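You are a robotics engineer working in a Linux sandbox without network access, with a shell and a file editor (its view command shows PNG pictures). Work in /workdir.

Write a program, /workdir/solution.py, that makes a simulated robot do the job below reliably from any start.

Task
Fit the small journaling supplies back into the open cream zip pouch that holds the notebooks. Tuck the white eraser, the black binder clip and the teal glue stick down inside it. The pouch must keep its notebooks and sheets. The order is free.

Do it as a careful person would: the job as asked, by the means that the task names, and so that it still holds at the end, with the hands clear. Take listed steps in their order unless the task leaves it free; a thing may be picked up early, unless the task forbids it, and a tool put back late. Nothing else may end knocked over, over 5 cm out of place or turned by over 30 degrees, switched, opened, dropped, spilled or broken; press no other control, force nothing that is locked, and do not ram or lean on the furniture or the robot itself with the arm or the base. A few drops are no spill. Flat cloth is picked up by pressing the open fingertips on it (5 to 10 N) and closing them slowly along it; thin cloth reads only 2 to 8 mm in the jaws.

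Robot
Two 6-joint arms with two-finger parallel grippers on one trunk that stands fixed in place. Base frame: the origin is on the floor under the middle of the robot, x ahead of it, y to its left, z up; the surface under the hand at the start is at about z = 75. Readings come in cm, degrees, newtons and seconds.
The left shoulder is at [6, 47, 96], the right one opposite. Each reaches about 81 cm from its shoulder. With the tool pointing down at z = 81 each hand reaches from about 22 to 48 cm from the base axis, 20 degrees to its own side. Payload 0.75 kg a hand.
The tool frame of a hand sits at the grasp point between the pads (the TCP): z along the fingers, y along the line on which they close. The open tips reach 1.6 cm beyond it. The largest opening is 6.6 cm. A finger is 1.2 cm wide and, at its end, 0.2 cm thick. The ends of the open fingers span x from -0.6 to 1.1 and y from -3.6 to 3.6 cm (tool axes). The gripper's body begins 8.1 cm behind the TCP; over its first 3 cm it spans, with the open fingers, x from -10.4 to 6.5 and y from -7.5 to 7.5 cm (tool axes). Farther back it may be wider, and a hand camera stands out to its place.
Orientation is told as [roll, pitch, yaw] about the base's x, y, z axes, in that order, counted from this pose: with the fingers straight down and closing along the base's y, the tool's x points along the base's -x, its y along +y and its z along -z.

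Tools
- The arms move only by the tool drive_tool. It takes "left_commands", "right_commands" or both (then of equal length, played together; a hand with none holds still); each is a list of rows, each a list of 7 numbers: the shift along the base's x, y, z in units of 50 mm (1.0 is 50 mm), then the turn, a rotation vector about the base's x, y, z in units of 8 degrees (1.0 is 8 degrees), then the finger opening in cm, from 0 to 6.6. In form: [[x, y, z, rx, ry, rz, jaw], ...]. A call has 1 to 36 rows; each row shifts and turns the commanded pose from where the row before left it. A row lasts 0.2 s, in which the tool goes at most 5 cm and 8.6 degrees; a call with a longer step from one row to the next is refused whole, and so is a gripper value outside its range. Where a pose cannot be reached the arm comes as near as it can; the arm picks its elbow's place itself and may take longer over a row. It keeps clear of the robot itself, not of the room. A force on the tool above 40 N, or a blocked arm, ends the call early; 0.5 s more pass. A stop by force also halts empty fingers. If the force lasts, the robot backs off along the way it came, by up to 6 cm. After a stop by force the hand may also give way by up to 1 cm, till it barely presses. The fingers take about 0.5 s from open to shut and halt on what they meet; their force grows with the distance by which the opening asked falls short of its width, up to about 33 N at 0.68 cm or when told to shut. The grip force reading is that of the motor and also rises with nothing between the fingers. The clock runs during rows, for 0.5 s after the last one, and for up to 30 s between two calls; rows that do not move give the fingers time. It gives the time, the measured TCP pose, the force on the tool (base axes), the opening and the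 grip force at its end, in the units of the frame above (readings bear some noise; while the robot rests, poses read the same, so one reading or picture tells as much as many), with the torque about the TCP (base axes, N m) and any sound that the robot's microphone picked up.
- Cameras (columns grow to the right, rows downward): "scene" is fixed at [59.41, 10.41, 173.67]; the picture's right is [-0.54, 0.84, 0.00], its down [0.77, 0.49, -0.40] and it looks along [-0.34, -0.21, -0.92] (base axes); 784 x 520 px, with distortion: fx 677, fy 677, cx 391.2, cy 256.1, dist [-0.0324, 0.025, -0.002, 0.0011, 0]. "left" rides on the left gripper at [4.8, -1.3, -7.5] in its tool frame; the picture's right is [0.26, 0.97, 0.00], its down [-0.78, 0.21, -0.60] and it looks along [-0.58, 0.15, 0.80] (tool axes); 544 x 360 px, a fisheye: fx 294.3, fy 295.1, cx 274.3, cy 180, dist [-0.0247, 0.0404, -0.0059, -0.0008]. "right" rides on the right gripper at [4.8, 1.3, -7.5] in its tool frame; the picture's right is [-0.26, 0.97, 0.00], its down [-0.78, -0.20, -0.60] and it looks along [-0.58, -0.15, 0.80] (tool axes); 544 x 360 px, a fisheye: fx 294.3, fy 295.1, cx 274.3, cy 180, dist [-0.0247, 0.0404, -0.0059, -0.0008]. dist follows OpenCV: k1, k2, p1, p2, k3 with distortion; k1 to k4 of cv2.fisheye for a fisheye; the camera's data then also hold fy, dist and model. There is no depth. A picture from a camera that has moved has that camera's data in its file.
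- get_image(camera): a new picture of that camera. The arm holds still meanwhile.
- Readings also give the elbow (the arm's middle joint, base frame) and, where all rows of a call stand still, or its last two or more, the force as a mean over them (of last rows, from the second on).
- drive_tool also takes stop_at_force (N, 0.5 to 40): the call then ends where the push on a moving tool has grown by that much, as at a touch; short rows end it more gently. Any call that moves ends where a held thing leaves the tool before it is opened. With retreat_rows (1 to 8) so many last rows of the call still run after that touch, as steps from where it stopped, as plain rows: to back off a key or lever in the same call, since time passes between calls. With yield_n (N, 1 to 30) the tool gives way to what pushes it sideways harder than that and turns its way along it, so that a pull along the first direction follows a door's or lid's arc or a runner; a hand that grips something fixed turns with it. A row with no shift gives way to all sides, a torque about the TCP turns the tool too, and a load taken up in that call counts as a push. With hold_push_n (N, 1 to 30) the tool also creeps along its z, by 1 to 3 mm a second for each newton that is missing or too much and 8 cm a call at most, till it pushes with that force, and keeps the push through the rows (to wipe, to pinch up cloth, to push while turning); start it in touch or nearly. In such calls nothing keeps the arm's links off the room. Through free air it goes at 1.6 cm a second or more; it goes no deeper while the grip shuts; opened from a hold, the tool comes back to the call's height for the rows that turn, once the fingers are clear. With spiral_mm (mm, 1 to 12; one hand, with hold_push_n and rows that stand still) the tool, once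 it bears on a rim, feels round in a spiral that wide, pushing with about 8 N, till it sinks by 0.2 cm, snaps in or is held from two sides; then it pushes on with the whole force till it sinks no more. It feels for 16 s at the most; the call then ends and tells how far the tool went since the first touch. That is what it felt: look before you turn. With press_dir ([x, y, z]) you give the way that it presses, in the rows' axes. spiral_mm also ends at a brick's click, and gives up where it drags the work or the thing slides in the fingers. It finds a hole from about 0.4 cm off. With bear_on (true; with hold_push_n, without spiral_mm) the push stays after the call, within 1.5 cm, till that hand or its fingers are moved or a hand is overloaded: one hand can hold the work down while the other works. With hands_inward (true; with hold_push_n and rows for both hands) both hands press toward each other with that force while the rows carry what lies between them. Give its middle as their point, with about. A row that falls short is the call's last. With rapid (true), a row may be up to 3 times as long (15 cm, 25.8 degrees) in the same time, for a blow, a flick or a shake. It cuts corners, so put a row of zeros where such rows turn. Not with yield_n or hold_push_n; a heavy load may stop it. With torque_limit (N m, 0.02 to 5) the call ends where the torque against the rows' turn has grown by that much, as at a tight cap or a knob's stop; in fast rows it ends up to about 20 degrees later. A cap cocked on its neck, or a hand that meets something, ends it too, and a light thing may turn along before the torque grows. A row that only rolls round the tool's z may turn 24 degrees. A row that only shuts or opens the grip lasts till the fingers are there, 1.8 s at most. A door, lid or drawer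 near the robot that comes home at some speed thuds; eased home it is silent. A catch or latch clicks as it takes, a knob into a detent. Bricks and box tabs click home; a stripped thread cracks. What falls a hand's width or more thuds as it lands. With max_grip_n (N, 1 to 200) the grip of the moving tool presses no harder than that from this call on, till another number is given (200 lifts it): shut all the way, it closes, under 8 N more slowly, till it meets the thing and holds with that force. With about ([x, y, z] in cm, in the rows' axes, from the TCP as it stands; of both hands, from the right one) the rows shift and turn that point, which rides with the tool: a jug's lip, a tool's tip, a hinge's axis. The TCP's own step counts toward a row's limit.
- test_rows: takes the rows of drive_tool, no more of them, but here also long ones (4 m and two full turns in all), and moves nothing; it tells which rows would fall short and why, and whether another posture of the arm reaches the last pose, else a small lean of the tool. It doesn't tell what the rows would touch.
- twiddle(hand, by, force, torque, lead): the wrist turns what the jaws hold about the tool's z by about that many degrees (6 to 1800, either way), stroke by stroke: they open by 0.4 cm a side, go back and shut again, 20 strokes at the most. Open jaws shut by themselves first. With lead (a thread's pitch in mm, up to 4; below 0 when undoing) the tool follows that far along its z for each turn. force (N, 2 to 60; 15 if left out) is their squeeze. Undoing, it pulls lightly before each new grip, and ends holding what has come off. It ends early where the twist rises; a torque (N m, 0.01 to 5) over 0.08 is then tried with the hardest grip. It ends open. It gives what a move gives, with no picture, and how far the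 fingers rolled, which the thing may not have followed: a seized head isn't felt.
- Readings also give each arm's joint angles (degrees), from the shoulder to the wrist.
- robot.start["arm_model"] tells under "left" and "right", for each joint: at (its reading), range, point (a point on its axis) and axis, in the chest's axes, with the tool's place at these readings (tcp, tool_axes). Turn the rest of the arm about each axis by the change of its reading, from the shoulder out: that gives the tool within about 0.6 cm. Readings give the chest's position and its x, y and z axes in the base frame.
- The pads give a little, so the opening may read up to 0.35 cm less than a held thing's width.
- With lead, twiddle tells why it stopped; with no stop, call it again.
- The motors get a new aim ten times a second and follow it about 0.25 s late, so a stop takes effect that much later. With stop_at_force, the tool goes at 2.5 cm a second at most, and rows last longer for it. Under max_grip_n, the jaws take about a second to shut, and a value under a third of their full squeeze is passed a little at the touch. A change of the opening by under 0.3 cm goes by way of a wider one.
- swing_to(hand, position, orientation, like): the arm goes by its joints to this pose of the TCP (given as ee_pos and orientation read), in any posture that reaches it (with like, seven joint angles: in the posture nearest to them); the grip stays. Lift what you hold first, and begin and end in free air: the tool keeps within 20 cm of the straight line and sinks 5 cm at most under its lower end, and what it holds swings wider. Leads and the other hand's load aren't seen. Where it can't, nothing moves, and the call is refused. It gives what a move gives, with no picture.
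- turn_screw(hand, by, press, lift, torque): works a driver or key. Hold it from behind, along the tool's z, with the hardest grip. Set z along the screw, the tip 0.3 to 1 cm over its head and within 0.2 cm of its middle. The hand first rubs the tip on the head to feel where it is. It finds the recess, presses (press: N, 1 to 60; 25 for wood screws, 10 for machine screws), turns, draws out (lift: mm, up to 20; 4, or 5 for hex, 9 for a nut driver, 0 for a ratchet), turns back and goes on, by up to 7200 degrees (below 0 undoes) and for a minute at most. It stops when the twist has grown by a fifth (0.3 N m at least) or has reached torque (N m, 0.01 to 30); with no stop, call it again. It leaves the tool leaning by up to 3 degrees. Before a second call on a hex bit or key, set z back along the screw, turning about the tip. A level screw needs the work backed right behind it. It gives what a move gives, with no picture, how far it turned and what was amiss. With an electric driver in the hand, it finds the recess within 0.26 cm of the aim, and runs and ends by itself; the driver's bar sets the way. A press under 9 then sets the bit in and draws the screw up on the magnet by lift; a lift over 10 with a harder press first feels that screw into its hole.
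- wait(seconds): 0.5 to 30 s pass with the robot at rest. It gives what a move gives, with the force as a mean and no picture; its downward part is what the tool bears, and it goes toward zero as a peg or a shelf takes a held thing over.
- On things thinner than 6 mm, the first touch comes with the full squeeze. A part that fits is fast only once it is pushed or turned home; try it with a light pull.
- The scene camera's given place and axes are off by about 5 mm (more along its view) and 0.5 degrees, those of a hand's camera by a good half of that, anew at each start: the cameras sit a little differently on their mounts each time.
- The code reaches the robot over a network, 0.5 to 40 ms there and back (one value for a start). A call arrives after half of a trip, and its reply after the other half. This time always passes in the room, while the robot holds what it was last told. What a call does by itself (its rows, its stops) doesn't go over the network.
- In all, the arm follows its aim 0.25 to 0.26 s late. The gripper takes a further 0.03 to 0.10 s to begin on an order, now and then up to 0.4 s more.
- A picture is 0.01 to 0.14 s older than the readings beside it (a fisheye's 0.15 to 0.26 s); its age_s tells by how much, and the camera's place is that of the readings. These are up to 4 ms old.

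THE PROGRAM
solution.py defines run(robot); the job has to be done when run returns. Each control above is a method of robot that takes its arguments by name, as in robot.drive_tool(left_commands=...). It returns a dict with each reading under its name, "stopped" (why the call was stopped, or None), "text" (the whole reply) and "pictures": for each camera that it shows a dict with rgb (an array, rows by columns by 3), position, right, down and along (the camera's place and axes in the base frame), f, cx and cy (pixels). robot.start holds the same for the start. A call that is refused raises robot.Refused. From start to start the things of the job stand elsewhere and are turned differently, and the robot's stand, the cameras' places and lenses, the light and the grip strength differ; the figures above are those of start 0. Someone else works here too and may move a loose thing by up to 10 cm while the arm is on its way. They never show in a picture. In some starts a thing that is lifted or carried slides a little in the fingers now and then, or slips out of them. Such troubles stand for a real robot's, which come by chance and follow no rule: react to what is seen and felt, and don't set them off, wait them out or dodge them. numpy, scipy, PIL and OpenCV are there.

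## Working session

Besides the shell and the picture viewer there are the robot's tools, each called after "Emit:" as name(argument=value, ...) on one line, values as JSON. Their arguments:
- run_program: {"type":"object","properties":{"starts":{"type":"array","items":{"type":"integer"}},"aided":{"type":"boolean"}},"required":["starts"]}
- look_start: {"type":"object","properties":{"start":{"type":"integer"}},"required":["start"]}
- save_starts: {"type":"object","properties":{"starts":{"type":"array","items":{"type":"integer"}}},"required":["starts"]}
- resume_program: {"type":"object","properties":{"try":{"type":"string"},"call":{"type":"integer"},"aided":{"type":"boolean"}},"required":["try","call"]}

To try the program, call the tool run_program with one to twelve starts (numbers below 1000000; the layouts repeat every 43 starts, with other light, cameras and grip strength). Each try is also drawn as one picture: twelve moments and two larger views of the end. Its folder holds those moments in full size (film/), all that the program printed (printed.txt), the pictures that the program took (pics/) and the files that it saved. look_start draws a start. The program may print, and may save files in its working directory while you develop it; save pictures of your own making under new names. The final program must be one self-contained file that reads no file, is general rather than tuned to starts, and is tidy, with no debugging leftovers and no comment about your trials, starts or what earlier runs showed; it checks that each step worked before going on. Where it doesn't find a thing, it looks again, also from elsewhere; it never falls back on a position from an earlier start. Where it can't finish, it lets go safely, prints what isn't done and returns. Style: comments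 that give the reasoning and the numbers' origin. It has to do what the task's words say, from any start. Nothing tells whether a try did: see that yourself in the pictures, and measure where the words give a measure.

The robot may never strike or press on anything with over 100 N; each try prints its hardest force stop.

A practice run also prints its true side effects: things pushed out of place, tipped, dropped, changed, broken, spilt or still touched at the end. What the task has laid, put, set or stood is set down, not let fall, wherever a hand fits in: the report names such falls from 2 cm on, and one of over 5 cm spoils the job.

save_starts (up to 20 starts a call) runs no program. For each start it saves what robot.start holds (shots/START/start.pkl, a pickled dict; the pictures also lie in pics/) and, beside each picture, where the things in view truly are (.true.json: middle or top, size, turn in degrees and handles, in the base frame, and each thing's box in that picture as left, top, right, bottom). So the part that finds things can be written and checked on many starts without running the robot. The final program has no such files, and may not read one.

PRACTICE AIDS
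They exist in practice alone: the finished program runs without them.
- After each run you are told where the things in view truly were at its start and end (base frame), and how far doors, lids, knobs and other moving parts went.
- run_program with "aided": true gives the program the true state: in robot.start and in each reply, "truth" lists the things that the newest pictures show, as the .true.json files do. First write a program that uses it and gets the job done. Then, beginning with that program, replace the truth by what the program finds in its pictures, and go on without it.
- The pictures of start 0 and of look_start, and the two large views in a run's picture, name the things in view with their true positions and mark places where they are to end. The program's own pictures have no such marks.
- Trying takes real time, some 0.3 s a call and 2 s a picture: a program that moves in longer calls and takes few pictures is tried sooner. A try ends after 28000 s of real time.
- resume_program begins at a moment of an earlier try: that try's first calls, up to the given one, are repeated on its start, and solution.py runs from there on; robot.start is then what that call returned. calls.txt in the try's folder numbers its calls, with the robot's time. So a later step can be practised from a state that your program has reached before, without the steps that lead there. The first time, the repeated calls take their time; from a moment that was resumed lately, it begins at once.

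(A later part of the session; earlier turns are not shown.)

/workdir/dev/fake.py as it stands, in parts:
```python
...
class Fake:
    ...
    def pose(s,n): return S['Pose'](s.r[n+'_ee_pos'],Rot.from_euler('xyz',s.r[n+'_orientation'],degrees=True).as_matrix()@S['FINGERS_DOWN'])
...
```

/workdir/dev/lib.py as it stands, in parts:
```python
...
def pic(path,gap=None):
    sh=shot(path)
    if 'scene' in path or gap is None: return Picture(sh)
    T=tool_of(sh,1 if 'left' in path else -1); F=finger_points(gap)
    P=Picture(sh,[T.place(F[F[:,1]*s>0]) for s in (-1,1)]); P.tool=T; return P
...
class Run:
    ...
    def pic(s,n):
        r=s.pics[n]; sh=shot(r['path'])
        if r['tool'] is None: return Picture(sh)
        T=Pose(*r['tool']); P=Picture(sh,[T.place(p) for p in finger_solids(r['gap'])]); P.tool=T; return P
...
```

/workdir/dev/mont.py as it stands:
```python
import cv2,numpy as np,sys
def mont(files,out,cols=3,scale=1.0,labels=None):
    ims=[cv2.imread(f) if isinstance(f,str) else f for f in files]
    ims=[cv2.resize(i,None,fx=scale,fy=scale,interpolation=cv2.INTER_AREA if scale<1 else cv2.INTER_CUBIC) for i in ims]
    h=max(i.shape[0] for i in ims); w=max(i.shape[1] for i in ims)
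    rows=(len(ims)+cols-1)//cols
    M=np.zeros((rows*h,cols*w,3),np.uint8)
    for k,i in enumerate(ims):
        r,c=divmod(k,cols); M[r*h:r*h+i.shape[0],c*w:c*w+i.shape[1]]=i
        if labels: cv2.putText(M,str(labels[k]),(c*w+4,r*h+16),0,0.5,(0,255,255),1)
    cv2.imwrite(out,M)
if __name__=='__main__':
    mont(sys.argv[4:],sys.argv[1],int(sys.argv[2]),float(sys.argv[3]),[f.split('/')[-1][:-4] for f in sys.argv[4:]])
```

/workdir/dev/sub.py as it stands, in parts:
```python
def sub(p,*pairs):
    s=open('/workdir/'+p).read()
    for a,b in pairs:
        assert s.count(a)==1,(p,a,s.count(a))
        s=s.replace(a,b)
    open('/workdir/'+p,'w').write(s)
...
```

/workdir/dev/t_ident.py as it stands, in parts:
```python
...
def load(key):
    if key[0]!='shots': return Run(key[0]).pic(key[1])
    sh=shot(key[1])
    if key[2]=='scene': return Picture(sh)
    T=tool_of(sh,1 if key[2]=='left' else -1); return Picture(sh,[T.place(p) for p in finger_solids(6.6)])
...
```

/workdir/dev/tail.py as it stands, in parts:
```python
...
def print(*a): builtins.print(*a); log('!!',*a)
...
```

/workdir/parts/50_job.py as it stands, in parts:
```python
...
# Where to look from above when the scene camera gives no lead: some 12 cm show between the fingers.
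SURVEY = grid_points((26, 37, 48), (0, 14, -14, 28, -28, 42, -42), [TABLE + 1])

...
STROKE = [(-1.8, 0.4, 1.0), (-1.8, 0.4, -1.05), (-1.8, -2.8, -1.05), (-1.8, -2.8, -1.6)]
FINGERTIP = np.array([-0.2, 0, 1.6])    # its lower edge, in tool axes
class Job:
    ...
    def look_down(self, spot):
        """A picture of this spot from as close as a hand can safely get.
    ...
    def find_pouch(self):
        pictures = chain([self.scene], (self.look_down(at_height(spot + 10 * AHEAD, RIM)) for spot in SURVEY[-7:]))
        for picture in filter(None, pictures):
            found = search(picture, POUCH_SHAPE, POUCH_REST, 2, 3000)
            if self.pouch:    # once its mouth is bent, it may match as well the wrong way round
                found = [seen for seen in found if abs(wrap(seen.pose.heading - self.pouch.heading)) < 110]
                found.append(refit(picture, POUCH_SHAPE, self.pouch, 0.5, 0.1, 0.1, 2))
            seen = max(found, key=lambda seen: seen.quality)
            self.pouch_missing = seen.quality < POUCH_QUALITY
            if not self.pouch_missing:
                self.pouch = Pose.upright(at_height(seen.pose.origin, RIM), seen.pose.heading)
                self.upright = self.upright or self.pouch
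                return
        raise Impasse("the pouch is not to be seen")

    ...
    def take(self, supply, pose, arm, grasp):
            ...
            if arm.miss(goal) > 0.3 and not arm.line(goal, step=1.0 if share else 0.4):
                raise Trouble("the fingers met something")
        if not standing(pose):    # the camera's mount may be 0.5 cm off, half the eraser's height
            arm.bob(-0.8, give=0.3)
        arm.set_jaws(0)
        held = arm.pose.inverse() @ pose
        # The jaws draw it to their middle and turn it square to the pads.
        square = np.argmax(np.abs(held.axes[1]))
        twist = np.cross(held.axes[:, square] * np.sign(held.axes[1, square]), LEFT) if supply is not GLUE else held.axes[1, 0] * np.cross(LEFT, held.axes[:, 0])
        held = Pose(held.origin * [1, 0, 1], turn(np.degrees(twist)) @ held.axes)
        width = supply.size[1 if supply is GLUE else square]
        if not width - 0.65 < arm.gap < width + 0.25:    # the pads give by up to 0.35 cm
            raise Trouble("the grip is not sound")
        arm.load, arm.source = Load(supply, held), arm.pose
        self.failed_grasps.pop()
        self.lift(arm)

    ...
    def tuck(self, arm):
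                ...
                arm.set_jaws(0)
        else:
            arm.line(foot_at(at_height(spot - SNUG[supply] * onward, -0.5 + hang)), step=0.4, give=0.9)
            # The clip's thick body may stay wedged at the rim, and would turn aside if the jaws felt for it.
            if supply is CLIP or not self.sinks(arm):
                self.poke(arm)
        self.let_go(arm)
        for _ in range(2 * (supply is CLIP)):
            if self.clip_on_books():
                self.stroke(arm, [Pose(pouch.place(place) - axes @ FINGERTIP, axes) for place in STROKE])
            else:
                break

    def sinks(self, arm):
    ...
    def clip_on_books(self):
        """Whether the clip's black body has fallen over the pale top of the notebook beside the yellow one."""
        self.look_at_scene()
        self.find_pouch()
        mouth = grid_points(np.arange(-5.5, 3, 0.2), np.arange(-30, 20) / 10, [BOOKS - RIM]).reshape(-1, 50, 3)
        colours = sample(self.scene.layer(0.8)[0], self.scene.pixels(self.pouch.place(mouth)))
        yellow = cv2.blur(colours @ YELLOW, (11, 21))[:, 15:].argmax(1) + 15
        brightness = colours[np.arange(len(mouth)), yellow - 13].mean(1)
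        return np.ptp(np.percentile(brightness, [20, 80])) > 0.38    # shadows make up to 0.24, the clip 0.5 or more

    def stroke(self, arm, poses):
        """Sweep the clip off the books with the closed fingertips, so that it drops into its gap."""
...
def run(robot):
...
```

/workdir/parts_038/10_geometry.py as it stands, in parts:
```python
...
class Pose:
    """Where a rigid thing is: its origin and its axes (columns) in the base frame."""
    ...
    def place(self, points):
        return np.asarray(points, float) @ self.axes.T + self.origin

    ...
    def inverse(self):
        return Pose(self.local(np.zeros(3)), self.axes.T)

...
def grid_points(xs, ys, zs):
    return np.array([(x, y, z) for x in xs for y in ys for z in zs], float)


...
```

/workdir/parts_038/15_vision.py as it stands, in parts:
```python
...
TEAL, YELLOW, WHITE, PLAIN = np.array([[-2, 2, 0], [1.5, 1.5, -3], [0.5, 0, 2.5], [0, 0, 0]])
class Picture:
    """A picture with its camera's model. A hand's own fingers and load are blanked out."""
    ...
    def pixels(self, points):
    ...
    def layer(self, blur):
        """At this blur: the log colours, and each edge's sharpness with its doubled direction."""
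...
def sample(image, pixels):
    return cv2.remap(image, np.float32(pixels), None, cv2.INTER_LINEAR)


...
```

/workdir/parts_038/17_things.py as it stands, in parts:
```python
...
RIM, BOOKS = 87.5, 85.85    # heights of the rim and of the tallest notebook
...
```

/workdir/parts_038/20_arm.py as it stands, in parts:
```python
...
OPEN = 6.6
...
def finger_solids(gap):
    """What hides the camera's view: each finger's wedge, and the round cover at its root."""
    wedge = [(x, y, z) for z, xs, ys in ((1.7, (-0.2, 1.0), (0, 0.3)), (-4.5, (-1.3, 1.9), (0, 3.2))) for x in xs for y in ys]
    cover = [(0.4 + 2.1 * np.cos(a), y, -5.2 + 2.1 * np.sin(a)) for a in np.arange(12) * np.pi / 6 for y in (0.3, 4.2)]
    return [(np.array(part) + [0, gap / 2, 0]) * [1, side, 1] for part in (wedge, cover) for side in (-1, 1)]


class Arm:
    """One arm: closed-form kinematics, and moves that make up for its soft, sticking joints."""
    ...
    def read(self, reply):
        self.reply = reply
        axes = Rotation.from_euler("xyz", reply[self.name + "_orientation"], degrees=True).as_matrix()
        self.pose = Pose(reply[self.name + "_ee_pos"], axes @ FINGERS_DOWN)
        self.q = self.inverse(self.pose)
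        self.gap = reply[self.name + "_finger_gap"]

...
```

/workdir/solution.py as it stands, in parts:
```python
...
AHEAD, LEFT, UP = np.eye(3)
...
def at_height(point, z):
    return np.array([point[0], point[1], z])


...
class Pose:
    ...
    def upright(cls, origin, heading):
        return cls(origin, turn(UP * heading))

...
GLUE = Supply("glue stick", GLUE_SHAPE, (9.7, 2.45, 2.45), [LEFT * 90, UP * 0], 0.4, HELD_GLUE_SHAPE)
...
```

```bash
cd /workdir && cat > /tmp/cov.py <<'E'
exec(open('/workdir/dev/lib.py').read())
import pickle
st=pickle.load(open(sorted(glob.glob('/workdir/shots/*/start.pkl'))[0],'rb'))
class R: start=st
job=Job(R())
def travel(arm,pose): arm.pose=pose; arm.q=arm.inverse(pose); arm.gap=OPEN
job.travel=travel
def look(arm):
    sh=dict(st['pictures'][arm.name]); c=arm.pose@arm.mount
    sh.update(position=c.origin,right=c.axes[:,0],down=c.axes[:,1],along=c.axes[:,2])
    return Picture(sh,map(arm.pose.place,finger_solids(OPEN)))
Arm.look=look
G=grid_points(np.arange(21,56,2),np.arange(-44,45,2),[76]).reshape(18,45,3); n=np.zeros((18,45),int)
for s in SURVEY:
    P=job.look_down(s)
    if P is None: print('none',s); continue
    ok=np.ones((18,45),bool)
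    for d in ([2.5,0,0],[-2.5,0,0],[0,2.5,0],[0,-2.5,0]): ok&=sample(P.free,P.pixels(G+d))>0.5
    n+=ok&(np.linalg.norm(G-P.camera.origin,axis=-1)<38)
for r in n: print(''.join(str(min(x,9)) for x in r))
for name in sorted(p.split('/')[-1] for a in ('034','036','037','038') for p in glob.glob(f'/workdir/runs/{a}*')):
    try: run=Run(name)
    except Exception: continue
    ks=list(run.pics); last=[i for i,k in enumerate(ks) if run.pics[k]['load'] and run.pics[k]['load'][0]=='binder clip']
    if not last: continue
    sc=[k for k in ks[last[-1]:] if 'scene' in k]
    if len(sc)<2: continue
    P=run.pic(sc[0]); pouch=Pose(*run.pics[sc[1]]['pouch'])
    mouth = grid_points(np.arange(-5.5, 3, 0.2), np.arange(-30, 20) / 10, [BOOKS - RIM]).reshape(-1, 50, 3)
    colours = sample(P.layer(0.8)[0], P.pixels(pouch.place(mouth)))
    yellow = cv2.blur(colours @ YELLOW, (11, 21))[:, 15:].argmax(1) + 15
    b = colours[np.arange(len(mouth)), yellow - 13].mean(1)
    t=run.pics[sc[0]]['truth'].get('binder clip')
    print(name,round(np.ptp(np.percentile(b,[20,80])),2),round(np.ptp(np.percentile(b,[8,70])),2),t and t['centre'][2])
E
python /tmp/cov.py
```

```text
111110222222232232222222000022111113333211221
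111121111221211222233222210122112133333322221
122211211222111222343322122223212323333333331
222211212322212223333452222222423333333333333
222211233232233343344444342222343443344333333
333321655344334544344344443224444444445223333
333222355544334554442334443444353455543322333
333343344445465455444444666643334465544233332
442434344445565456545545566654323444544333232
434534434465567667655455567765445444433443233
544456554545777666656534556553565555233344433
555566565656887666456544446553355556334554544
555554445655677766445543333434344667644444544
444433344345667765455644333333334455643334433
444434333234456755555544443343224454443223333
444434333234444434555444433332223434223222333
333323322223331112344323221122224432233211112
233223312221210001221121111101234432332211111
034_start151 0.14 0.21 84.2
036_start161 0.08 0.12 None
036_start162 0.04 0.04 80.5
036_start163 0.11 0.13 81.0
036_start164 0.04 0.06 78.3
036_start165 0.06 0.12 81.4
036_start166 0.05 0.05 83.5
036_start167 0.05 0.08 79.9
036_start174 0.04 0.04 77.8
036_start190 0.04 0.06 78.3
037_start148 0.14 0.17 79.2
037_start168 0.14 0.14 84.9
037_start169 0.07 0.1 77.8
037_start170 0.16 0.2 83.7
037_start171 0.12 0.14 77.3
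037_start172 0.2 0.28 77.8
037_start173 0.03 0.02 77.9
037_start175 0.07 0.11 80.9
037_start176 0.03 0.05 77.9
037_start177 0.03 0.04 80.2
037_start178 0.08 0.12 78.3
038_start140 0.16 0.19 84.4
038_start168 0.09 0.11 81.1
038_start179 0.08 0.3 76.9
038_start180 0.04 0.05 77.8
038_start181 0.11 0.14 81.7
038_start182 0.05 0.05 77.8
038_start183 0.08 0.13 77.8
038_start184 0.27 0.65 84.9
038_start185 0.04 0.06 78.0
038_start186 0.17 0.23 77.8
038_start187 0.02 0.03 77.8
038_start188 0.1 0.14 79.7
```

```bash
cd /workdir && cat > /tmp/e.py <<'E'
exec(open('/workdir/dev/sub.py').read())
sub('parts/50_job.py',
("grid_points((26, 37, 48),","grid_points((24, 36, 48),"),
("np.ptp(np.percentile(brightness, [20, 80])) > 0.38    # shadows make up to 0.24, the clip 0.5 or more",
 "np.ptp(np.percentile(brightness, [8, 70])) > 0.45    # shadows make up to 0.3, a corner of the clip 0.6"),
("""                self.pouch = Pose.upright(at_height(seen.pose.origin, RIM), seen.pose.heading)""","""                self.pouch = Pose.upright(at_height(seen.pose.origin, RIM), seen.pose.heading)"""),
("""        twist = np.cross(held.axes[:, square] * np.sign(held.axes[1, square]), LEFT) if supply is not GLUE else held.axes[1, 0] * np.cross(LEFT, held.axes[:, 0])
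""","""        twist = (held.axes[1, 0] * np.cross(LEFT, held.axes[:, 0]) if supply is GLUE
                 else np.cross(held.axes[:, square] * np.sign(held.axes[1, square]), LEFT))
"""),
("""            if self.clip_on_books():
                self.stroke(arm, [Pose(pouch.place(place) - axes @ FINGERTIP, axes) for place in STROKE])
            else:
                break
""","""            if not self.clip_on_books():
                break
            self.stroke(arm, [Pose(pouch.place(place) - axes @ FINGERTIP, axes) for place in STROKE])
"""),
)
E
python /tmp/e.py && sed -i 's/^for name in sorted/sys.exit()\nfor name in sorted/' /tmp/cov.py && python /tmp/cov.py | head -6; sh build.sh final && python -c "import solution" && grep -n -i -E "start [0-9]|trial|run 0|debug|open\(" solution.py; sed -n '/    def tuck/,/    def sinks/p' solution.py; cp solution.py solution_039.py
```

```text
222221111112211233221222221221111011111111111
222221111122335433332113433222211211111112211
222112111343345543334333243322222221111112222
211101212334445433334444343432444432211122222
211000233554333222135554444465634454321022223
221113555554433321124555546677545545443422333
    def tuck(self, arm):
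        """Lead the load's foot into the mouth, across the tops of the books, and down beside them."""
        supply = arm.load.supply
        entry, spot = ROUTES[supply]
        onward = level(bearing(spot - entry))
        axes, pouch = self.sight_pouch(arm)

        def foot_at(place):
            return Pose(pouch.place(place) - axes @ arm.load.foot, axes)

        def foot():
            return pouch.local(arm.pose.place(arm.load.foot))

        def feel(place):
            """By how much the books are higher here than they seemed."""
            # The shoulder's arc draws the foot back by 0.4 cm on its way down; sticking, it lags by up to 0.9.
            arm.creep(foot_at(at_height(place, 0.7)).shifted(0.4 * level(bearing(pouch.origin - arm.shoulder))))
            return -np.inf if arm.bob(books - 2.8 - foot()[2], give=0.85) else foot()[2] - books

        # The picture tells the height only to about 1 cm, so the foot feels for the books.
        books = entry[2] - HOP
        error = feel(entry)
        if supply is CLIP:    # its thin wire may have missed the yellow notebook, and would then drag it along
            arm.hop(1.5)
            error = max(error, feel(entry + 0.9 * onward))
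        if abs(error) > 1.9:
            raise Trouble("the notebooks are not where they seemed")
        sight = axes @ (arm.load.foot - arm.mount.origin)    # what the picture got wrong lies along this line
        pouch = pouch.shifted(sight * error / sight[2])
        arm.hop(max(HOP, books - foot()[2]))
        for _ in range(5 if supply is GLUE else 4):
            self.check_grip(arm)
            arm.creep(foot_at(spot))
            if arm.bob(min(spot[2], -1.2) - 1.6 - foot()[2], give=0.5):
                break
            spot = at_height(spot + 0.4 * onward, min(foot()[2] + HOP, -0.8))
            arm.hop(HOP)
        else:
            arm.creep(foot_at(at_height(entry, -0.6)))
            raise Trouble("it finds no gap")
        hang = (axes @ arm.load.foot)[2]
        if supply is GLUE:
            for attempt in range(3):
                back = spot - SNUG[GLUE] * (1 + attempt / 2) * onward
                arm.line(foot_at(at_height(back, min(-3.6, foot()[2]))), step=0.7)
                arm.line(foot_at(at_height(back, 0.5 - 0.3 * attempt + hang)), step=0.6, give=1.1)
                if foot()[2] > -5:    # less than half in, it would fall over
                    raise Trouble("it meets something in the gap")
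                if self.sinks(arm):
                    break
                arm.set_jaws(0)
        else:
            arm.line(foot_at(at_height(spot - SNUG[supply] * onward, -0.5 + hang)), step=0.4, give=0.9)
            # The clip's thick body may stay wedged at the rim, and would turn aside if the jaws felt for it.
            if supply is CLIP or not self.sinks(arm):
                self.poke(arm)
        self.let_go(arm)
        for _ in range(2 * (supply is CLIP)):
            if not self.clip_on_books():
                break
            self.stroke(arm, [Pose(pouch.place(place) - axes @ FINGERTIP, axes) for place in STROKE])

    def sinks(self, arm):
```

Emit:
run_program(starts=[189,191,192,193,195,196,197,198,199,200,201,202])

```text
start 189: the program ran to its end; ended at 425 s after 330 calls; force stops 0; side effects: none; picture: runs/039_start189/film.png
truly, at the start (base frame, cm): glue stick middle [39.7, 17.1, 79.8], turned -39.0 degrees; canvas zip pouch middle [62.1, -0.5, 80.8]; eraser middle [37.2, -2.1, 75.6], turned 136.0 degrees; binder clip middle [22.8, -21.2, 75.8], turned -75.0 degrees; pen middle [51.0, -27.1, 76.0], turned -142.0 degrees; pink sticker book cover middle [54.4, -23.4, 75.5], turned to -0.0 degrees (shut 0.0, open 180.0); pink sticker book middle [54.3, -23.3, 75.2], turned -45.0 degrees
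truly, at the end (base frame, cm): glue stick middle [53.9, 0.3, 80.8], turned -102.0 degrees; canvas zip pouch middle [62.0, -0.9, 80.6]; eraser middle [63.6, -3.6, 79.6], turned -96.0 degrees; binder clip middle [59.6, -3.5, 77.8], turned 172.0 degrees
truly, parts that move: pink sticker book cover turns from 0 (shut) to 180 (open) degrees: -0 at the start, -0 to -0 on the way, -0 at the end; black sticker album cover turns from 0 (shut) to 180 (open) degrees: -0 at the start, -0 to -0 on the way, -0 at the end; white memo book cover turns from 0 (shut) to 180 (open) degrees: -0 at the start, -0 to -0 on the way, -0 at the end; yellow notebook cover turns from 0 (shut) to 180 (open) degrees: 0 at the start, 0 to 0 on the way, -0 at the end; grey notebook cover turns from 0 (shut) to 180 (open) degrees: -0 at the start, -0 to -0 on the way, -0 at the end; zip pull turns from 0 (shut) to 25 (open) degrees: -5.5 at the start, -5.5 to 25 on the way, 25 at the end; key ring turns from 0 (shut) to 120 (open) degrees: -3.5 at the start, -29.4 to -3.5 on the way, -24 at the end; lobster clasp turns from 0 (shut) to 110 (open) degrees: -19.3 at the start, -21.1 to -15.9 on the way, -15.9 at the end
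All three are in the pouch.

start 191: the program ran to its end; ended at 668 s after 479 calls; force stops 0; side effects: none; picture: runs/039_start191/film.png
truly, at the start (base frame, cm): glue stick middle [46.4, 13.8, 79.8], turned -53.0 degrees; canvas zip pouch middle [62.1, 4.5, 80.8]; eraser middle [35.0, 5.4, 75.6], turned -125.0 degrees; binder clip middle [24.5, 1.0, 75.8], turned -47.0 degrees; pen middle [51.0, -22.1, 76.0], turned -142.0 degrees; pink sticker book cover middle [54.4, -18.4, 75.5], turned to -0.0 degrees (shut 0.0, open 180.0); pink sticker book middle [54.3, -18.3, 75.2], turned -45.0 degrees; mesh pen pouch middle [53.2, -23.5, 76.5]; brush pen middle [53.7, -22.7, 76.1], turned 43.0 degrees; sticker sheet middle [61.3, 2.0, 80.7], its own corners [[55.5, 2.7, 75.1], [67.0, 1.1, 75.1], [67.1, 1.5, 86.2], [55.6, 3.0, 86.2]], 10% lying open; sticker sheet middle [61.3, 2.2, 80.5], its own corners [[55.2, 2.9, 75.1], [67.3, 1.3, 75.1], [67.4, 1.5, 85.9], [55.3, 3.1, 85.9]], 10% lying open; kraft card middle [61.6, 1.8, 80.7], its own corners [[57.2, 2.2, 75.1], [66.1, 1.1, 75.1], [66.1, 1.5, 86.3], [57.2, 2.6, 86.3]], 12% lying open; highlighter middle [55.9, -23.7, 76.5], turned 43.0 degrees; grey notebook middle [62.0, 3.0, 80.2], turned 83.0 degrees
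truly, at the end (base frame, cm): glue stick middle [54.0, 5.3, 80.9], turned -102.0 degrees; canvas zip pouch middle [62.1, 4.1, 80.6]; eraser middle [66.0, 1.2, 76.4], turned -7.0 degrees; binder clip middle [58.2, 1.8, 77.8], turned -14.0 degrees
truly, parts that move: pink sticker book cover turns from 0 (shut) to 180 (open) degrees: -0 at the start, -0 to -0 on the way, -0 at the end; black sticker album cover turns from 0 (shut) to 180 (open) degrees: -0 at the start, -0 to -0 on the way, -0 at the end; white memo book cover turns from 0 (shut) to 180 (open) degrees: -0 at the start, -0 to -0 on the way, -0 at the end; yellow notebook cover turns from 0 (shut) to 180 (open) degrees: 0 at the start, 0 to 0 on the way, -0 at the end; grey notebook cover turns from 0 (shut) to 180 (open) degrees: -0 at the start, -0 to -0 on the way, -0 at the end; zip pull turns from 0 (shut) to 25 (open) degrees: -5.5 at the start, -5.5 to 25 on the way, 20.9 at the end; key ring turns from 0 (shut) to 120 (open) degrees: -3.5 at the start, -29.4 to -3.5 on the way, -26.3 at the end
eraser: it slipped out of the fingers
eraser: it slipped out of the fingers
eraser: it slipped out of the fingers
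All three are in the pouch.

start 192: the program ran to its end; ended at 408 s after 326 calls; force stops 0; side effects: none; picture: runs/039_start192/film.png
truly, at the start (base frame, cm): glue stick middle [40.3, 28.9, 79.8], turned 27.0 degrees; canvas zip pouch middle [62.1, -0.5, 80.8]; eraser middle [35.2, 19.2, 75.6], turned -87.0 degrees; binder clip middle [48.2, -9.7, 75.8], turned -69.0 degrees; sticker sheet middle [61.3, -2.9, 80.7], its own corners [[55.5, -2.3, 75.1], [67.0, -3.9, 75.1], [67.1, -3.5, 86.2], [55.6, -2.0, 86.2]], 10% lying open; sticker sheet middle [61.3, -2.8, 80.5], its own corners [[55.2, -2.1, 75.1], [67.3, -3.7, 75.1], [67.4, -3.5, 85.9], [55.3, -1.9, 85.9]], 10% lying open; kraft card middle [61.6, -3.2, 80.7], its own corners [[57.2, -2.8, 75.1], [66.1, -3.9, 75.1], [66.1, -3.5, 86.3], [57.2, -2.4, 86.3]], 12% lying open; grey notebook middle [62.0, -2.0, 80.2], turned 83.0 degrees; grey notebook cover middle [62.2, -1.2, 80.3], turned to -0.0 degrees (shut 0.0, open 180.0); yellow notebook middle [62.7, -0.6, 80.8], turned 82.0 degrees; yellow notebook cover middle [62.8, 0.1, 80.7], turned to 0.0 degrees (shut 0.0, open 180.0); white memo book middle [62.9, 1.1, 80.3], turned -90.0 degrees; white memo book cover middle [63.0, 1.7, 80.4], turned to -0.0 degrees (shut 0.0, open 180.0); black sticker album middle [62.9, 2.0, 79.9], turned -97.0 degrees; black sticker album cover middle [62.9, 2.2, 80.0], turned to -0.0 degrees (shut 0.0, open 180.0); pen middle [51.0, -27.1, 76.0], turned -142.0 degrees
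truly, at the end (base frame, cm): glue stick middle [53.7, -0.2, 80.9], turned -38.0 degrees; canvas zip pouch middle [61.8, -1.0, 80.6]; eraser middle [63.4, -3.6, 78.5], turned 177.0 degrees; binder clip middle [58.8, -3.3, 77.7], turned 173.0 degrees
truly, parts that move: grey notebook cover turns from 0 (shut) to 180 (open) degrees: -0 at the start, -0 to -0 on the way, -0 at the end; yellow notebook cover turns from 0 (shut) to 180 (open) degrees: 0 at the start, 0 to 0 on the way, -0 at the end; white memo book cover turns from 0 (shut) to 180 (open) degrees: -0 at the start, -0 to -0 on the way, -0 at the end; black sticker album cover turns from 0 (shut) to 180 (open) degrees: -0 at the start, -0 to -0 on the way, -0 at the end; zip pull turns from 0 (shut) to 25 (open) degrees: -5.5 at the start, -5.5 to 25 on the way, 25 at the end; key ring turns from 0 (shut) to 120 (open) degrees: -3.5 at the start, -32 to -2 on the way, -30.8 at the end; pink sticker book cover turns from 0 (shut) to 180 (open) degrees: -0 at the start, -0 to -0 on the way, -0 at the end; lobster clasp turns from 0 (shut) to 110 (open) degrees: -17.3 at the start, -19.5 to -15.9 on the way, -19 at the end
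All three are in the pouch.

start 193: the program ran to its end; ended at 566 s after 428 calls; force stops 1, the hardest at 47 N; side effects: none; picture: runs/039_start193/film.png
truly, at the start (base frame, cm): glue stick middle [37.3, 15.2, 79.8], turned 60.0 degrees; canvas zip pouch middle [67.1, -5.5, 80.8]; eraser middle [32.3, -14.4, 75.6], turned 112.0 degrees; binder clip middle [24.8, -28.6, 75.8], turned 118.0 degrees; pen middle [56.0, -32.1, 76.0], turned -142.0 degrees
truly, at the end (base frame, cm): glue stick middle [58.7, -5.0, 80.8], turned 77.0 degrees; canvas zip pouch middle [66.8, -6.1, 80.5]; eraser middle [66.9, -8.4, 79.1], turned 174.0 degrees; binder clip middle [62.1, -8.1, 77.5], turned 173.0 degrees
truly, parts that move: white memo book cover turns from 0 (shut) to 180 (open) degrees: -0 at the start, -0 to -0 on the way, -0 at the end; yellow notebook cover turns from 0 (shut) to 180 (open) degrees: 0 at the start, 0 to 0 on the way, -0 at the end; grey notebook cover turns from 0 (shut) to 180 (open) degrees: -0 at the start, -0 to -0 on the way, -0 at the end; zip pull turns from 0 (shut) to 25 (open) degrees: -5.5 at the start, -5.5 to 25 on the way, 25 at the end; lobster clasp turns from 0 (shut) to 110 (open) degrees: -1.4 at the start, -20.5 to -1.4 on the way, -18.1 at the end; key ring turns from 0 (shut) to 120 (open) degrees: -3.5 at the start, -30 to -3.5 on the way, -29.9 at the end; pink sticker book cover turns from 0 (shut) to 180 (open) degrees: -0 at the start, -0 to -0 on the way, -0 at the end; black sticker album cover turns from 0 (shut) to 180 (open) degrees: -0 at the start, -0 to -0 on the way, -0 at the end
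eraser: it slipped out of the fingers
eraser: it is no longer where it was
binder clip: it is no longer where it was
binder clip: the fingers met something
All three are in the pouch.

start 195: the program ran to its end; ended at 406 s after 329 calls; force stops 0; side effects: none; picture: runs/039_start195/film.png
truly, at the start (base frame, cm): glue stick middle [29.5, 16.4, 79.8], turned 59.0 degrees; canvas zip pouch middle [62.1, -5.5, 80.8]; eraser middle [41.9, 20.7, 75.6], turned -15.0 degrees; binder clip middle [29.9, -8.9, 75.8], turned 13.0 degrees; sticker sheet middle [61.3, -8.0, 80.7], its own corners [[55.5, -7.3, 75.1], [67.0, -8.9, 75.1], [67.1, -8.5, 86.2], [55.6, -7.0, 86.2]], 10% lying open; sticker sheet middle [61.3, -7.8, 80.5], its own corners [[55.2, -7.1, 75.1], [67.3, -8.7, 75.1], [67.4, -8.5, 85.9], [55.3, -6.9, 85.9]], 10% lying open; kraft card middle [61.6, -8.2, 80.7], its own corners [[57.2, -7.8, 75.1], [66.1, -8.9, 75.1], [66.1, -8.5, 86.3], [57.2, -7.4, 86.3]], 12% lying open; grey notebook middle [62.0, -7.0, 80.2], turned 83.0 degrees; grey notebook cover middle [62.1, -6.2, 80.3], turned to -0.0 degrees (shut 0.0, open 180.0); yellow notebook middle [62.7, -5.6, 80.8], turned 82.0 degrees; yellow notebook cover middle [62.8, -4.9, 80.7], turned to 0.0 degrees (shut 0.0, open 180.0); white memo book middle [62.9, -4.0, 80.3], turned -90.0 degrees; white memo book cover middle [63.0, -3.3, 80.4], turned to -0.0 degrees (shut 0.0, open 180.0); black sticker album middle [62.9, -3.1, 79.9], turned -97.0 degrees; black sticker album cover middle [62.9, -2.8, 80.0], turned to -0.0 degrees (shut 0.0, open 180.0); pen middle [51.0, -32.1, 76.0], turned -142.0 degrees
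truly, at the end (base frame, cm): glue stick middle [54.0, -4.9, 80.8], turned 26.0 degrees; canvas zip pouch middle [62.1, -5.9, 80.6]; eraser middle [66.2, -9.0, 77.1], turned 173.0 degrees; binder clip middle [60.1, -8.6, 77.7], turned 174.0 degrees
truly, parts that move: grey notebook cover turns from 0 (shut) to 180 (open) degrees: -0 at the start, -0 to -0 on the way, -0 at the end; yellow notebook cover turns from 0 (shut) to 180 (open) degrees: 0 at the start, 0 to 0 on the way, -0 at the end; white memo book cover turns from 0 (shut) to 180 (open) degrees: -0 at the start, -0 to -0 on the way, -0 at the end; black sticker album cover turns from 0 (shut) to 180 (open) degrees: -0 at the start, -0 to -0 on the way, -0 at the end; zip pull turns from 0 (shut) to 25 (open) degrees: -5.5 at the start, -5.5 to 25 on the way, 25 at the end; key ring turns from 0 (shut) to 120 (open) degrees: -3.5 at the start, -28.6 to -2.6 on the way, -26.6 at the end; lobster clasp turns from 0 (shut) to 110 (open) degrees: -1.4 at the start, -22.1 to -1.4 on the way, -22.1 at the end; chain link turns from 0 (shut) to 110 (open) degrees: 0.3 at the start, 0.3 to 0.3 on the way, 0.3 at the end
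All three are in the pouch.

start 196: the program ran to its end; ended at 306 s after 217 calls; force stops 0; side effects: none; picture: runs/039_start196/film.png
truly, at the start (base frame, cm): glue stick middle [35.7, 8.4, 79.8], turned 36.0 degrees; canvas zip pouch middle [62.1, -5.5, 80.8]; eraser middle [32.3, 1.4, 75.6], turned -104.0 degrees; binder clip middle [44.1, -11.7, 75.8], turned 9.0 degrees; sticker sheet middle [61.3, -7.9, 80.7], its own corners [[55.5, -7.3, 75.1], [67.0, -8.9, 75.1], [67.1, -8.5, 86.2], [55.6, -7.0, 86.2]], 10% lying open; sticker sheet middle [61.3, -7.8, 80.5], its own corners [[55.2, -7.1, 75.1], [67.3, -8.7, 75.1], [67.4, -8.5, 85.9], [55.3, -6.9, 85.9]], 10% lying open; pen middle [51.0, -32.1, 76.0], turned -142.0 degrees; kraft card middle [61.6, -8.2, 80.7], its own corners [[57.2, -7.8, 75.1], [66.1, -8.9, 75.1], [66.1, -8.5, 86.3], [57.2, -7.4, 86.3]], 12% lying open; pink sticker book cover middle [54.4, -28.4, 75.5], turned to -0.0 degrees (shut 0.0, open 180.0); pink sticker book middle [54.3, -28.3, 75.2], turned -45.0 degrees; grey notebook middle [62.0, -7.0, 80.2], turned 83.0 degrees; grey notebook cover middle [62.2, -6.2, 80.3], turned to -0.0 degrees (shut 0.0, open 180.0); mesh pen pouch middle [53.2, -33.5, 76.5]; yellow notebook middle [62.7, -5.6, 80.8], turned 82.0 degrees; yellow notebook cover middle [62.8, -4.9, 80.7], turned to 0.0 degrees (shut 0.0, open 180.0); brush pen middle [53.7, -32.7, 76.1], turned 43.0 degrees
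truly, at the end (base frame, cm): glue stick middle [53.8, -4.4, 80.8], turned 77.0 degrees; canvas zip pouch middle [61.9, -5.6, 80.6]; eraser middle [62.5, -8.5, 79.8], turned 174.0 degrees; binder clip middle [46.9, -3.6, 75.8], turned 13.0 degrees
truly, parts that move: pink sticker book cover turns from 0 (shut) to 180 (open) degrees: -0 at the start, -0 to -0 on the way, -0 at the end; grey notebook cover turns from 0 (shut) to 180 (open) degrees: -0 at the start, -0 to -0 on the way, -0 at the end; yellow notebook cover turns from 0 (shut) to 180 (open) degrees: 0 at the start, 0 to 0 on the way, -0 at the end; black sticker album cover turns from 0 (shut) to 180 (open) degrees: -0 at the start, -0 to -0 on the way, -0 at the end; white memo book cover turns from 0 (shut) to 180 (open) degrees: -0 at the start, -0 to -0 on the way, -0 at the end; zip pull turns from 0 (shut) to 25 (open) degrees: -5.5 at the start, -5.5 to 25 on the way, 25 at the end; key ring turns from 0 (shut) to 120 (open) degrees: -3.5 at the start, -28.9 to -2.5 on the way, -26.5 at the end; lobster clasp turns from 0 (shut) to 110 (open) degrees: -1.4 at the start, -19.3 to -1.4 on the way, -16.2 at the end
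binder clip: it is no longer where it was
binder clip: no hand can get at it
binder clip: no hand can get at it
binder clip: no hand can get at it
binder clip: no hand can get at it
Not in the pouch: binder clip.

start 197: the program ran to its end; ended at 449 s after 358 calls; force stops 0; side effects: none; picture: runs/039_start197/film.png
truly, at the start (base frame, cm): glue stick middle [31.1, 30.0, 79.8], turned 138.0 degrees; canvas zip pouch middle [62.1, 4.5, 80.8]; eraser middle [46.7, 18.6, 75.6], turned -79.0 degrees; binder clip middle [25.5, 8.2, 75.8], turned -179.0 degrees; watercolour pad middle [55.0, -60.0, 75.4], turned -90.0 degrees; mesh pen pouch middle [53.2, -23.5, 76.5]; pen middle [56.2, -26.0, 76.1], turned -137.0 degrees; pen middle [51.0, -22.1, 76.0], turned -142.0 degrees; brush pen middle [53.7, -22.7, 76.1], turned 43.0 degrees; highlighter middle [55.9, -23.7, 76.5], turned 43.0 degrees; pencil middle [69.0, -48.5, 75.4], turned -6.0 degrees; page flag dispenser middle [59.4, -23.3, 75.3], turned -45.0 degrees; chipboard card middle [60.0, 58.0, 75.1], turned -86.0 degrees; pink sticker book cover middle [54.4, -18.4, 75.5], turned to -0.0 degrees (shut 0.0, open 180.0); pink sticker book middle [54.3, -18.3, 75.2], turned -45.0 degrees; correction tape middle [62.9, -25.1, 75.8], turned -137.0 degrees
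truly, at the end (base frame, cm): glue stick middle [54.2, 5.6, 80.8], turned 22.0 degrees; canvas zip pouch middle [62.3, 4.3, 80.6]; binder clip middle [60.4, 2.5, 82.0], turned -9.0 degrees
truly, parts that move: pink sticker book cover turns from 0 (shut) to 180 (open) degrees: -0 at the start, -0 to -0 on the way, -0 at the end; black sticker album cover turns from 0 (shut) to 180 (open) degrees: -0 at the start, -0 to -0 on the way, -0 at the end; white memo book cover turns from 0 (shut) to 180 (open) degrees: -0 at the start, -0 to -0 on the way, -0 at the end; yellow notebook cover turns from 0 (shut) to 180 (open) degrees: 0 at the start, 0 to 0 on the way, -0 at the end; grey notebook cover turns from 0 (shut) to 180 (open) degrees: -0 at the start, -0 to -0 on the way, -0 at the end; zip pull turns from 0 (shut) to 25 (open) degrees: -5.5 at the start, -5.5 to 25 on the way, 25 at the end; key ring turns from 0 (shut) to 120 (open) degrees: -3.5 at the start, -30.1 to -3.5 on the way, -28.6 at the end; lobster clasp turns from 0 (shut) to 110 (open) degrees: -21.6 at the start, -21.6 to -18.6 on the way, -18.6 at the end
eraser: it is no longer where it was
eraser: it slipped out of the fingers
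All three are in the pouch.

start 198: the program ran to its end; ended at 578 s after 419 calls; force stops 0; side effects: none; picture: runs/039_start198/film.png
truly, at the start (base frame, cm): glue stick middle [36.1, 26.6, 79.8], turned -1.0 degrees; canvas zip pouch middle [58.4, 29.5, 80.8]; eraser middle [32.5, 1.9, 75.6], turned -135.0 degrees; binder clip middle [57.2, -16.7, 75.8], turned 76.0 degrees; white memo book cover middle [57.5, 31.6, 80.4], turned to -0.0 degrees (shut 0.0, open 180.0); black sticker album cover middle [57.1, 31.9, 80.0], turned to -0.0 degrees (shut 0.0, open 180.0); white memo book middle [57.8, 31.1, 80.3], turned -45.0 degrees; yellow notebook cover middle [58.5, 30.4, 80.7], turned to 0.0 degrees (shut 0.0, open 180.0); black sticker album middle [57.2, 31.7, 79.9], turned -52.0 degrees; sticker sheet middle [59.6, 27.1, 80.7], its own corners [[55.0, 23.5, 75.1], [64.3, 30.5, 75.1], [64.0, 30.8, 86.2], [54.8, 23.8, 86.2]], 10% lying open; sticker sheet middle [59.4, 27.3, 80.5], its own corners [[54.7, 23.5, 75.1], [64.4, 30.9, 75.1], [64.2, 31.1, 85.9], [54.5, 23.6, 85.9]], 10% lying open; grey notebook cover middle [58.9, 29.0, 80.3], turned to -0.0 degrees (shut 0.0, open 180.0); yellow notebook middle [58.9, 29.8, 80.8], turned 127.0 degrees; kraft card middle [60.0, 27.2, 80.7], its own corners [[56.5, 24.3, 75.1], [63.6, 29.9, 75.1], [63.3, 30.2, 86.3], [56.3, 24.7, 86.3]], 12% lying open
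truly, at the end (base frame, cm): glue stick middle [51.6, 24.2, 80.9], turned -31.0 degrees; canvas zip pouch middle [58.3, 29.1, 80.6]; eraser middle [63.1, 29.8, 76.8], turned 38.0 degrees; binder clip middle [58.3, 26.0, 81.8], turned 38.0 degrees
truly, parts that move: white memo book cover turns from 0 (shut) to 180 (open) degrees: -0 at the start, -0 to -0 on the way, -0 at the end; black sticker album cover turns from 0 (shut) to 180 (open) degrees: -0 at the start, -0 to -0 on the way, -0 at the end; yellow notebook cover turns from 0 (shut) to 180 (open) degrees: 0 at the start, 0 to 0 on the way, -0 at the end; grey notebook cover turns from 0 (shut) to 180 (open) degrees: -0 at the start, -0 to -0 on the way, -0 at the end; zip pull turns from 0 (shut) to 25 (open) degrees: -5.5 at the start, -5.5 to 25 on the way, 25 at the end; key ring turns from 0 (shut) to 120 (open) degrees: -3.5 at the start, -27.5 to -3.2 on the way, -27.1 at the end; pink sticker book cover turns from 0 (shut) to 180 (open) degrees: -0 at the start, -0 to -0 on the way, -0 at the end; lobster clasp turns from 0 (shut) to 110 (open) degrees: -15 at the start, -20.1 to -10.7 on the way, -10.7 at the end
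eraser: it is no longer where it was
eraser: it is no longer where it was
binder clip: it is no longer where it was
All three are in the pouch.

start 199: the program ran to its end; ended at 374 s after 303 calls; force stops 0; side effects: none; picture: runs/039_start199/film.png
truly, at the start (base frame, cm): glue stick middle [51.4, 9.5, 79.8], turned -78.0 degrees; canvas zip pouch middle [62.1, -0.5, 80.8]; eraser middle [41.4, 5.2, 75.6], turned 84.0 degrees; binder clip middle [46.1, -6.5, 75.8], turned -31.0 degrees; pen middle [51.0, -27.1, 76.0], turned -142.0 degrees; sticker sheet middle [61.3, -2.9, 80.7], its own corners [[55.5, -2.3, 75.1], [67.0, -3.9, 75.1], [67.1, -3.5, 86.2], [55.6, -2.0, 86.2]], 10% lying open; sticker sheet middle [61.3, -2.8, 80.5], its own corners [[55.2, -2.1, 75.1], [67.3, -3.7, 75.1], [67.4, -3.5, 85.9], [55.3, -1.9, 85.9]], 10% lying open; kraft card middle [61.6, -3.2, 80.7], its own corners [[57.2, -2.8, 75.1], [66.1, -3.9, 75.1], [66.1, -3.5, 86.3], [57.2, -2.4, 86.3]], 12% lying open; pink sticker book cover middle [54.4, -23.4, 75.5], turned to -0.0 degrees (shut 0.0, open 180.0); pink sticker book middle [54.3, -23.3, 75.2], turned -45.0 degrees; grey notebook middle [62.0, -2.0, 80.2], turned 83.0 degrees; grey notebook cover middle [62.2, -1.2, 80.3], turned to -0.0 degrees (shut 0.0, open 180.0); mesh pen pouch middle [53.2, -28.5, 76.5]; yellow notebook middle [62.7, -0.6, 80.8], turned 82.0 degrees; yellow notebook cover middle [62.8, 0.1, 80.7], turned to 0.0 degrees (shut 0.0, open 180.0); brush pen middle [53.7, -27.7, 76.1], turned 43.0 degrees
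truly, at the end (base frame, cm): glue stick middle [53.8, 0.0, 81.0], turned -40.0 degrees; canvas zip pouch middle [62.0, -0.8, 80.6]; eraser middle [60.0, -3.0, 76.9], turned -7.0 degrees; binder clip middle [56.2, -2.9, 78.0], turned 172.0 degrees
truly, parts that move: pink sticker book cover turns from 0 (shut) to 180 (open) degrees: -0 at the start, -0 to -0 on the way, -0 at the end; grey notebook cover turns from 0 (shut) to 180 (open) degrees: -0 at the start, -0 to -0 on the way, -0 at the end; yellow notebook cover turns from 0 (shut) to 180 (open) degrees: 0 at the start, 0 to 0 on the way, -0 at the end; black sticker album cover turns from 0 (shut) to 180 (open) degrees: -0 at the start, -0 to -0 on the way, -0 at the end; white memo book cover turns from 0 (shut) to 180 (open) degrees: -0 at the start, -0 to -0 on the way, -0 at the end; zip pull turns from 0 (shut) to 25 (open) degrees: -5.5 at the start, -5.5 to 25 on the way, 25 at the end; key ring turns from 0 (shut) to 120 (open) degrees: -3.5 at the start, -27.9 to -2.1 on the way, -26.1 at the end; lobster clasp turns from 0 (shut) to 110 (open) degrees: -15.6 at the start, -20 to -14.4 on the way, -15.4 at the end
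All three are in the pouch.

start 200: the program ran to its end; ended at 462 s after 352 calls; force stops 0; side effects: none; picture: runs/039_start200/film.png
truly, at the start (base frame, cm): glue stick middle [44.3, 38.4, 79.8], turned -56.0 degrees; canvas zip pouch middle [57.1, 4.5, 80.8]; eraser middle [24.3, 8.4, 75.6], turned -148.0 degrees; binder clip middle [37.3, -3.4, 75.8], turned 101.0 degrees; sticker sheet middle [56.3, 2.1, 80.7], its own corners [[50.5, 2.7, 75.1], [62.0, 1.1, 75.1], [62.1, 1.5, 86.2], [50.6, 3.0, 86.2]], 10% lying open; sticker sheet middle [56.3, 2.2, 80.5], its own corners [[50.2, 2.9, 75.1], [62.3, 1.3, 75.1], [62.4, 1.5, 85.9], [50.3, 3.1, 85.9]], 10% lying open; kraft card middle [56.6, 1.8, 80.7], its own corners [[52.2, 2.2, 75.1], [61.1, 1.1, 75.1], [61.1, 1.5, 86.3], [52.2, 2.6, 86.3]], 12% lying open; grey notebook middle [57.0, 3.0, 80.2], turned 83.0 degrees; pen middle [46.0, -22.1, 76.0], turned -142.0 degrees; grey notebook cover middle [57.2, 3.8, 80.3], turned to -0.0 degrees (shut 0.0, open 180.0); pink sticker book cover middle [49.4, -18.4, 75.5], turned to -0.0 degrees (shut 0.0, open 180.0); yellow notebook middle [57.7, 4.4, 80.8], turned 82.0 degrees; yellow notebook cover middle [57.8, 5.1, 80.7], turned to 0.0 degrees (shut 0.0, open 180.0); pink sticker book middle [49.3, -18.3, 75.2], turned -45.0 degrees; white memo book middle [57.9, 6.1, 80.3], turned -90.0 degrees; white memo book cover middle [58.0, 6.7, 80.4], turned to -0.0 degrees (shut 0.0, open 180.0)
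truly, at the end (base frame, cm): glue stick middle [49.1, 5.5, 81.1], turned -138.0 degrees; canvas zip pouch middle [57.2, 4.4, 80.6]
truly, parts that move: grey notebook cover turns from 0 (shut) to 180 (open) degrees: -0 at the start, -0 to -0 on the way, -0 at the end; pink sticker book cover turns from 0 (shut) to 180 (open) degrees: -0 at the start, -0 to -0 on the way, -0 at the end; yellow notebook cover turns from 0 (shut) to 180 (open) degrees: 0 at the start, 0 to 0 on the way, -0 at the end; white memo book cover turns from 0 (shut) to 180 (open) degrees: -0 at the start, -0 to 0.3 on the way, 0.2 at the end; black journal cover turns from 0 (shut) to 180 (open) degrees: 1 at the start, 1 to 1 on the way, 1 at the end; zip pull turns from 0 (shut) to 25 (open) degrees: -5.5 at the start, -5.5 to 25 on the way, 25 at the end; lobster clasp turns from 0 (shut) to 110 (open) degrees: -1.4 at the start, -21.2 to -1.4 on the way, -9.6 at the end; key ring turns from 0 (shut) to 120 (open) degrees: -3.5 at the start, -24.2 to -2.7 on the way, -16.1 at the end
eraser: it is no longer where it was
All three are in the pouch.

start 201: the program ran to its end; ended at 473 s after 365 calls; force stops 7, the hardest at 41 N; side effects: none; picture: runs/039_start201/film.png
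truly, at the start (base frame, cm): glue stick middle [30.6, 19.3, 79.8], turned 56.0 degrees; canvas zip pouch middle [67.1, -5.5, 80.8]; eraser middle [32.9, -11.4, 75.6], turned -108.0 degrees; binder clip middle [26.5, -22.4, 75.8], turned -142.0 degrees; pen middle [56.0, -32.1, 76.0], turned -142.0 degrees; sticker sheet middle [66.3, -8.0, 80.7], its own corners [[60.5, -7.3, 75.1], [72.0, -8.9, 75.1], [72.1, -8.5, 86.2], [60.6, -7.0, 86.2]], 10% lying open; pink sticker book cover middle [59.4, -28.4, 75.5], turned to -0.0 degrees (shut 0.0, open 180.0); sticker sheet middle [66.3, -7.8, 80.5], its own corners [[60.2, -7.1, 75.1], [72.3, -8.7, 75.1], [72.4, -8.5, 85.9], [60.3, -6.9, 85.9]], 10% lying open; pink sticker book middle [59.3, -28.3, 75.2], turned -45.0 degrees; kraft card middle [66.6, -8.2, 80.7], its own corners [[62.2, -7.8, 75.1], [71.1, -8.9, 75.1], [71.1, -8.5, 86.3], [62.2, -7.4, 86.3]], 12% lying open; mesh pen pouch middle [58.2, -33.5, 76.5]; brush pen middle [58.7, -32.7, 76.1], turned 43.0 degrees; grey notebook middle [67.0, -7.0, 80.2], turned 83.0 degrees; grey notebook cover middle [67.1, -6.2, 80.3], turned to -0.0 degrees (shut 0.0, open 180.0); yellow notebook middle [67.7, -5.6, 80.8], turned 82.0 degrees; yellow notebook cover middle [67.8, -4.9, 80.7], turned to 0.0 degrees (shut 0.0, open 180.0)
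truly, at the end (base frame, cm): glue stick middle [58.8, -4.9, 80.8], turned 26.0 degrees; canvas zip pouch middle [66.8, -5.8, 80.6]; binder clip middle [64.0, -8.2, 80.8], turned 173.0 degrees
truly, parts that move: pink sticker book cover turns from 0 (shut) to 180 (open) degrees: -0 at the start, -0 to -0 on the way, -0 at the end; grey notebook cover turns from 0 (shut) to 180 (open) degrees: -0 at the start, -0 to -0 on the way, -0 at the end; yellow notebook cover turns from 0 (shut) to 180 (open) degrees: 0 at the start, 0 to 0 on the way, -0 at the end; white memo book cover turns from 0 (shut) to 180 (open) degrees: -0 at the start, -0 to -0 on the way, -0 at the end; zip pull turns from 0 (shut) to 25 (open) degrees: -5.5 at the start, -5.5 to 25 on the way, 24.8 at the end; lobster clasp turns from 0 (shut) to 110 (open) degrees: -1.4 at the start, -18.3 to -1.4 on the way, -15.2 at the end; key ring turns from 0 (shut) to 120 (open) degrees: -3.5 at the start, -29.8 to -3.5 on the way, -26.8 at the end; chain link turns from 0 (shut) to 110 (open) degrees: 0.3 at the start, 0.3 to 0.3 on the way, 0.3 at the end
glue stick: it slipped out of the fingers
glue stick: the arm was stopped on its way
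glue stick: the arm was stopped on its way
eraser: it is no longer where it was
All three are in the pouch.

start 202: the program ran to its end; ended at 491 s after 392 calls; force stops 0; side effects: none; picture: runs/039_start202/film.png
truly, at the start (base frame, cm): glue stick middle [51.5, 23.2, 79.8], turned -30.0 degrees; canvas zip pouch middle [62.1, -0.5, 80.8]; eraser middle [26.2, 8.4, 75.6], turned 34.0 degrees; binder clip middle [25.2, -9.6, 75.8], turned 72.0 degrees; sticker sheet middle [61.3, -3.0, 80.7], its own corners [[55.5, -2.3, 75.1], [67.0, -3.9, 75.1], [67.1, -3.5, 86.2], [55.6, -2.0, 86.2]], 10% lying open; sticker sheet middle [61.3, -2.8, 80.5], its own corners [[55.2, -2.1, 75.1], [67.3, -3.7, 75.1], [67.4, -3.5, 85.9], [55.3, -1.9, 85.9]], 10% lying open; kraft card middle [61.6, -3.2, 80.7], its own corners [[57.2, -2.8, 75.1], [66.1, -3.9, 75.1], [66.1, -3.5, 86.3], [57.2, -2.4, 86.3]], 12% lying open; grey notebook middle [62.0, -2.0, 80.2], turned 83.0 degrees; grey notebook cover middle [62.2, -1.2, 80.3], turned to -0.0 degrees (shut 0.0, open 180.0); yellow notebook middle [62.7, -0.6, 80.8], turned 82.0 degrees; yellow notebook cover middle [62.8, 0.1, 80.7], turned to 0.0 degrees (shut 0.0, open 180.0); pen middle [51.0, -27.1, 76.0], turned -142.0 degrees; white memo book middle [62.9, 1.0, 80.3], turned -90.0 degrees; white memo book cover middle [63.0, 1.7, 80.4], turned to -0.0 degrees (shut 0.0, open 180.0); pink sticker book cover middle [54.4, -23.4, 75.5], turned to -0.0 degrees (shut 0.0, open 180.0); black sticker album middle [62.9, 1.9, 79.9], turned -97.0 degrees
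truly, at the end (base frame, cm): glue stick middle [53.9, 0.5, 80.7], turned -101.0 degrees; canvas zip pouch middle [62.0, -0.8, 80.6]; eraser middle [60.1, -3.1, 77.8], turned -8.0 degrees; binder clip middle [57.0, -3.2, 79.9], turned 172.0 degrees
truly, parts that move: grey notebook cover turns from 0 (shut) to 180 (open) degrees: -0 at the start, -0 to -0 on the way, -0 at the end; yellow notebook cover turns from 0 (shut) to 180 (open) degrees: 0 at the start, 0 to 0 on the way, -0 at the end; white memo book cover turns from 0 (shut) to 180 (open) degrees: -0 at the start, -0 to -0 on the way, -0 at the end; pink sticker book cover turns from 0 (shut) to 180 (open) degrees: -0 at the start, -0 to -0 on the way, -0 at the end; black sticker album cover turns from 0 (shut) to 180 (open) degrees: -0 at the start, -0 to -0 on the way, -0 at the end; zip pull turns from 0 (shut) to 25 (open) degrees: -5.5 at the start, -5.5 to 25 on the way, 25 at the end; key ring turns from 0 (shut) to 120 (open) degrees: -3.5 at the start, -25.7 to -1.8 on the way, -22.9 at the end; lobster clasp turns from 0 (shut) to 110 (open) degrees: -14.5 at the start, -17.9 to -11.4 on the way, -11.8 at the end
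eraser: it is no longer where it was
All three are in the pouch.
```

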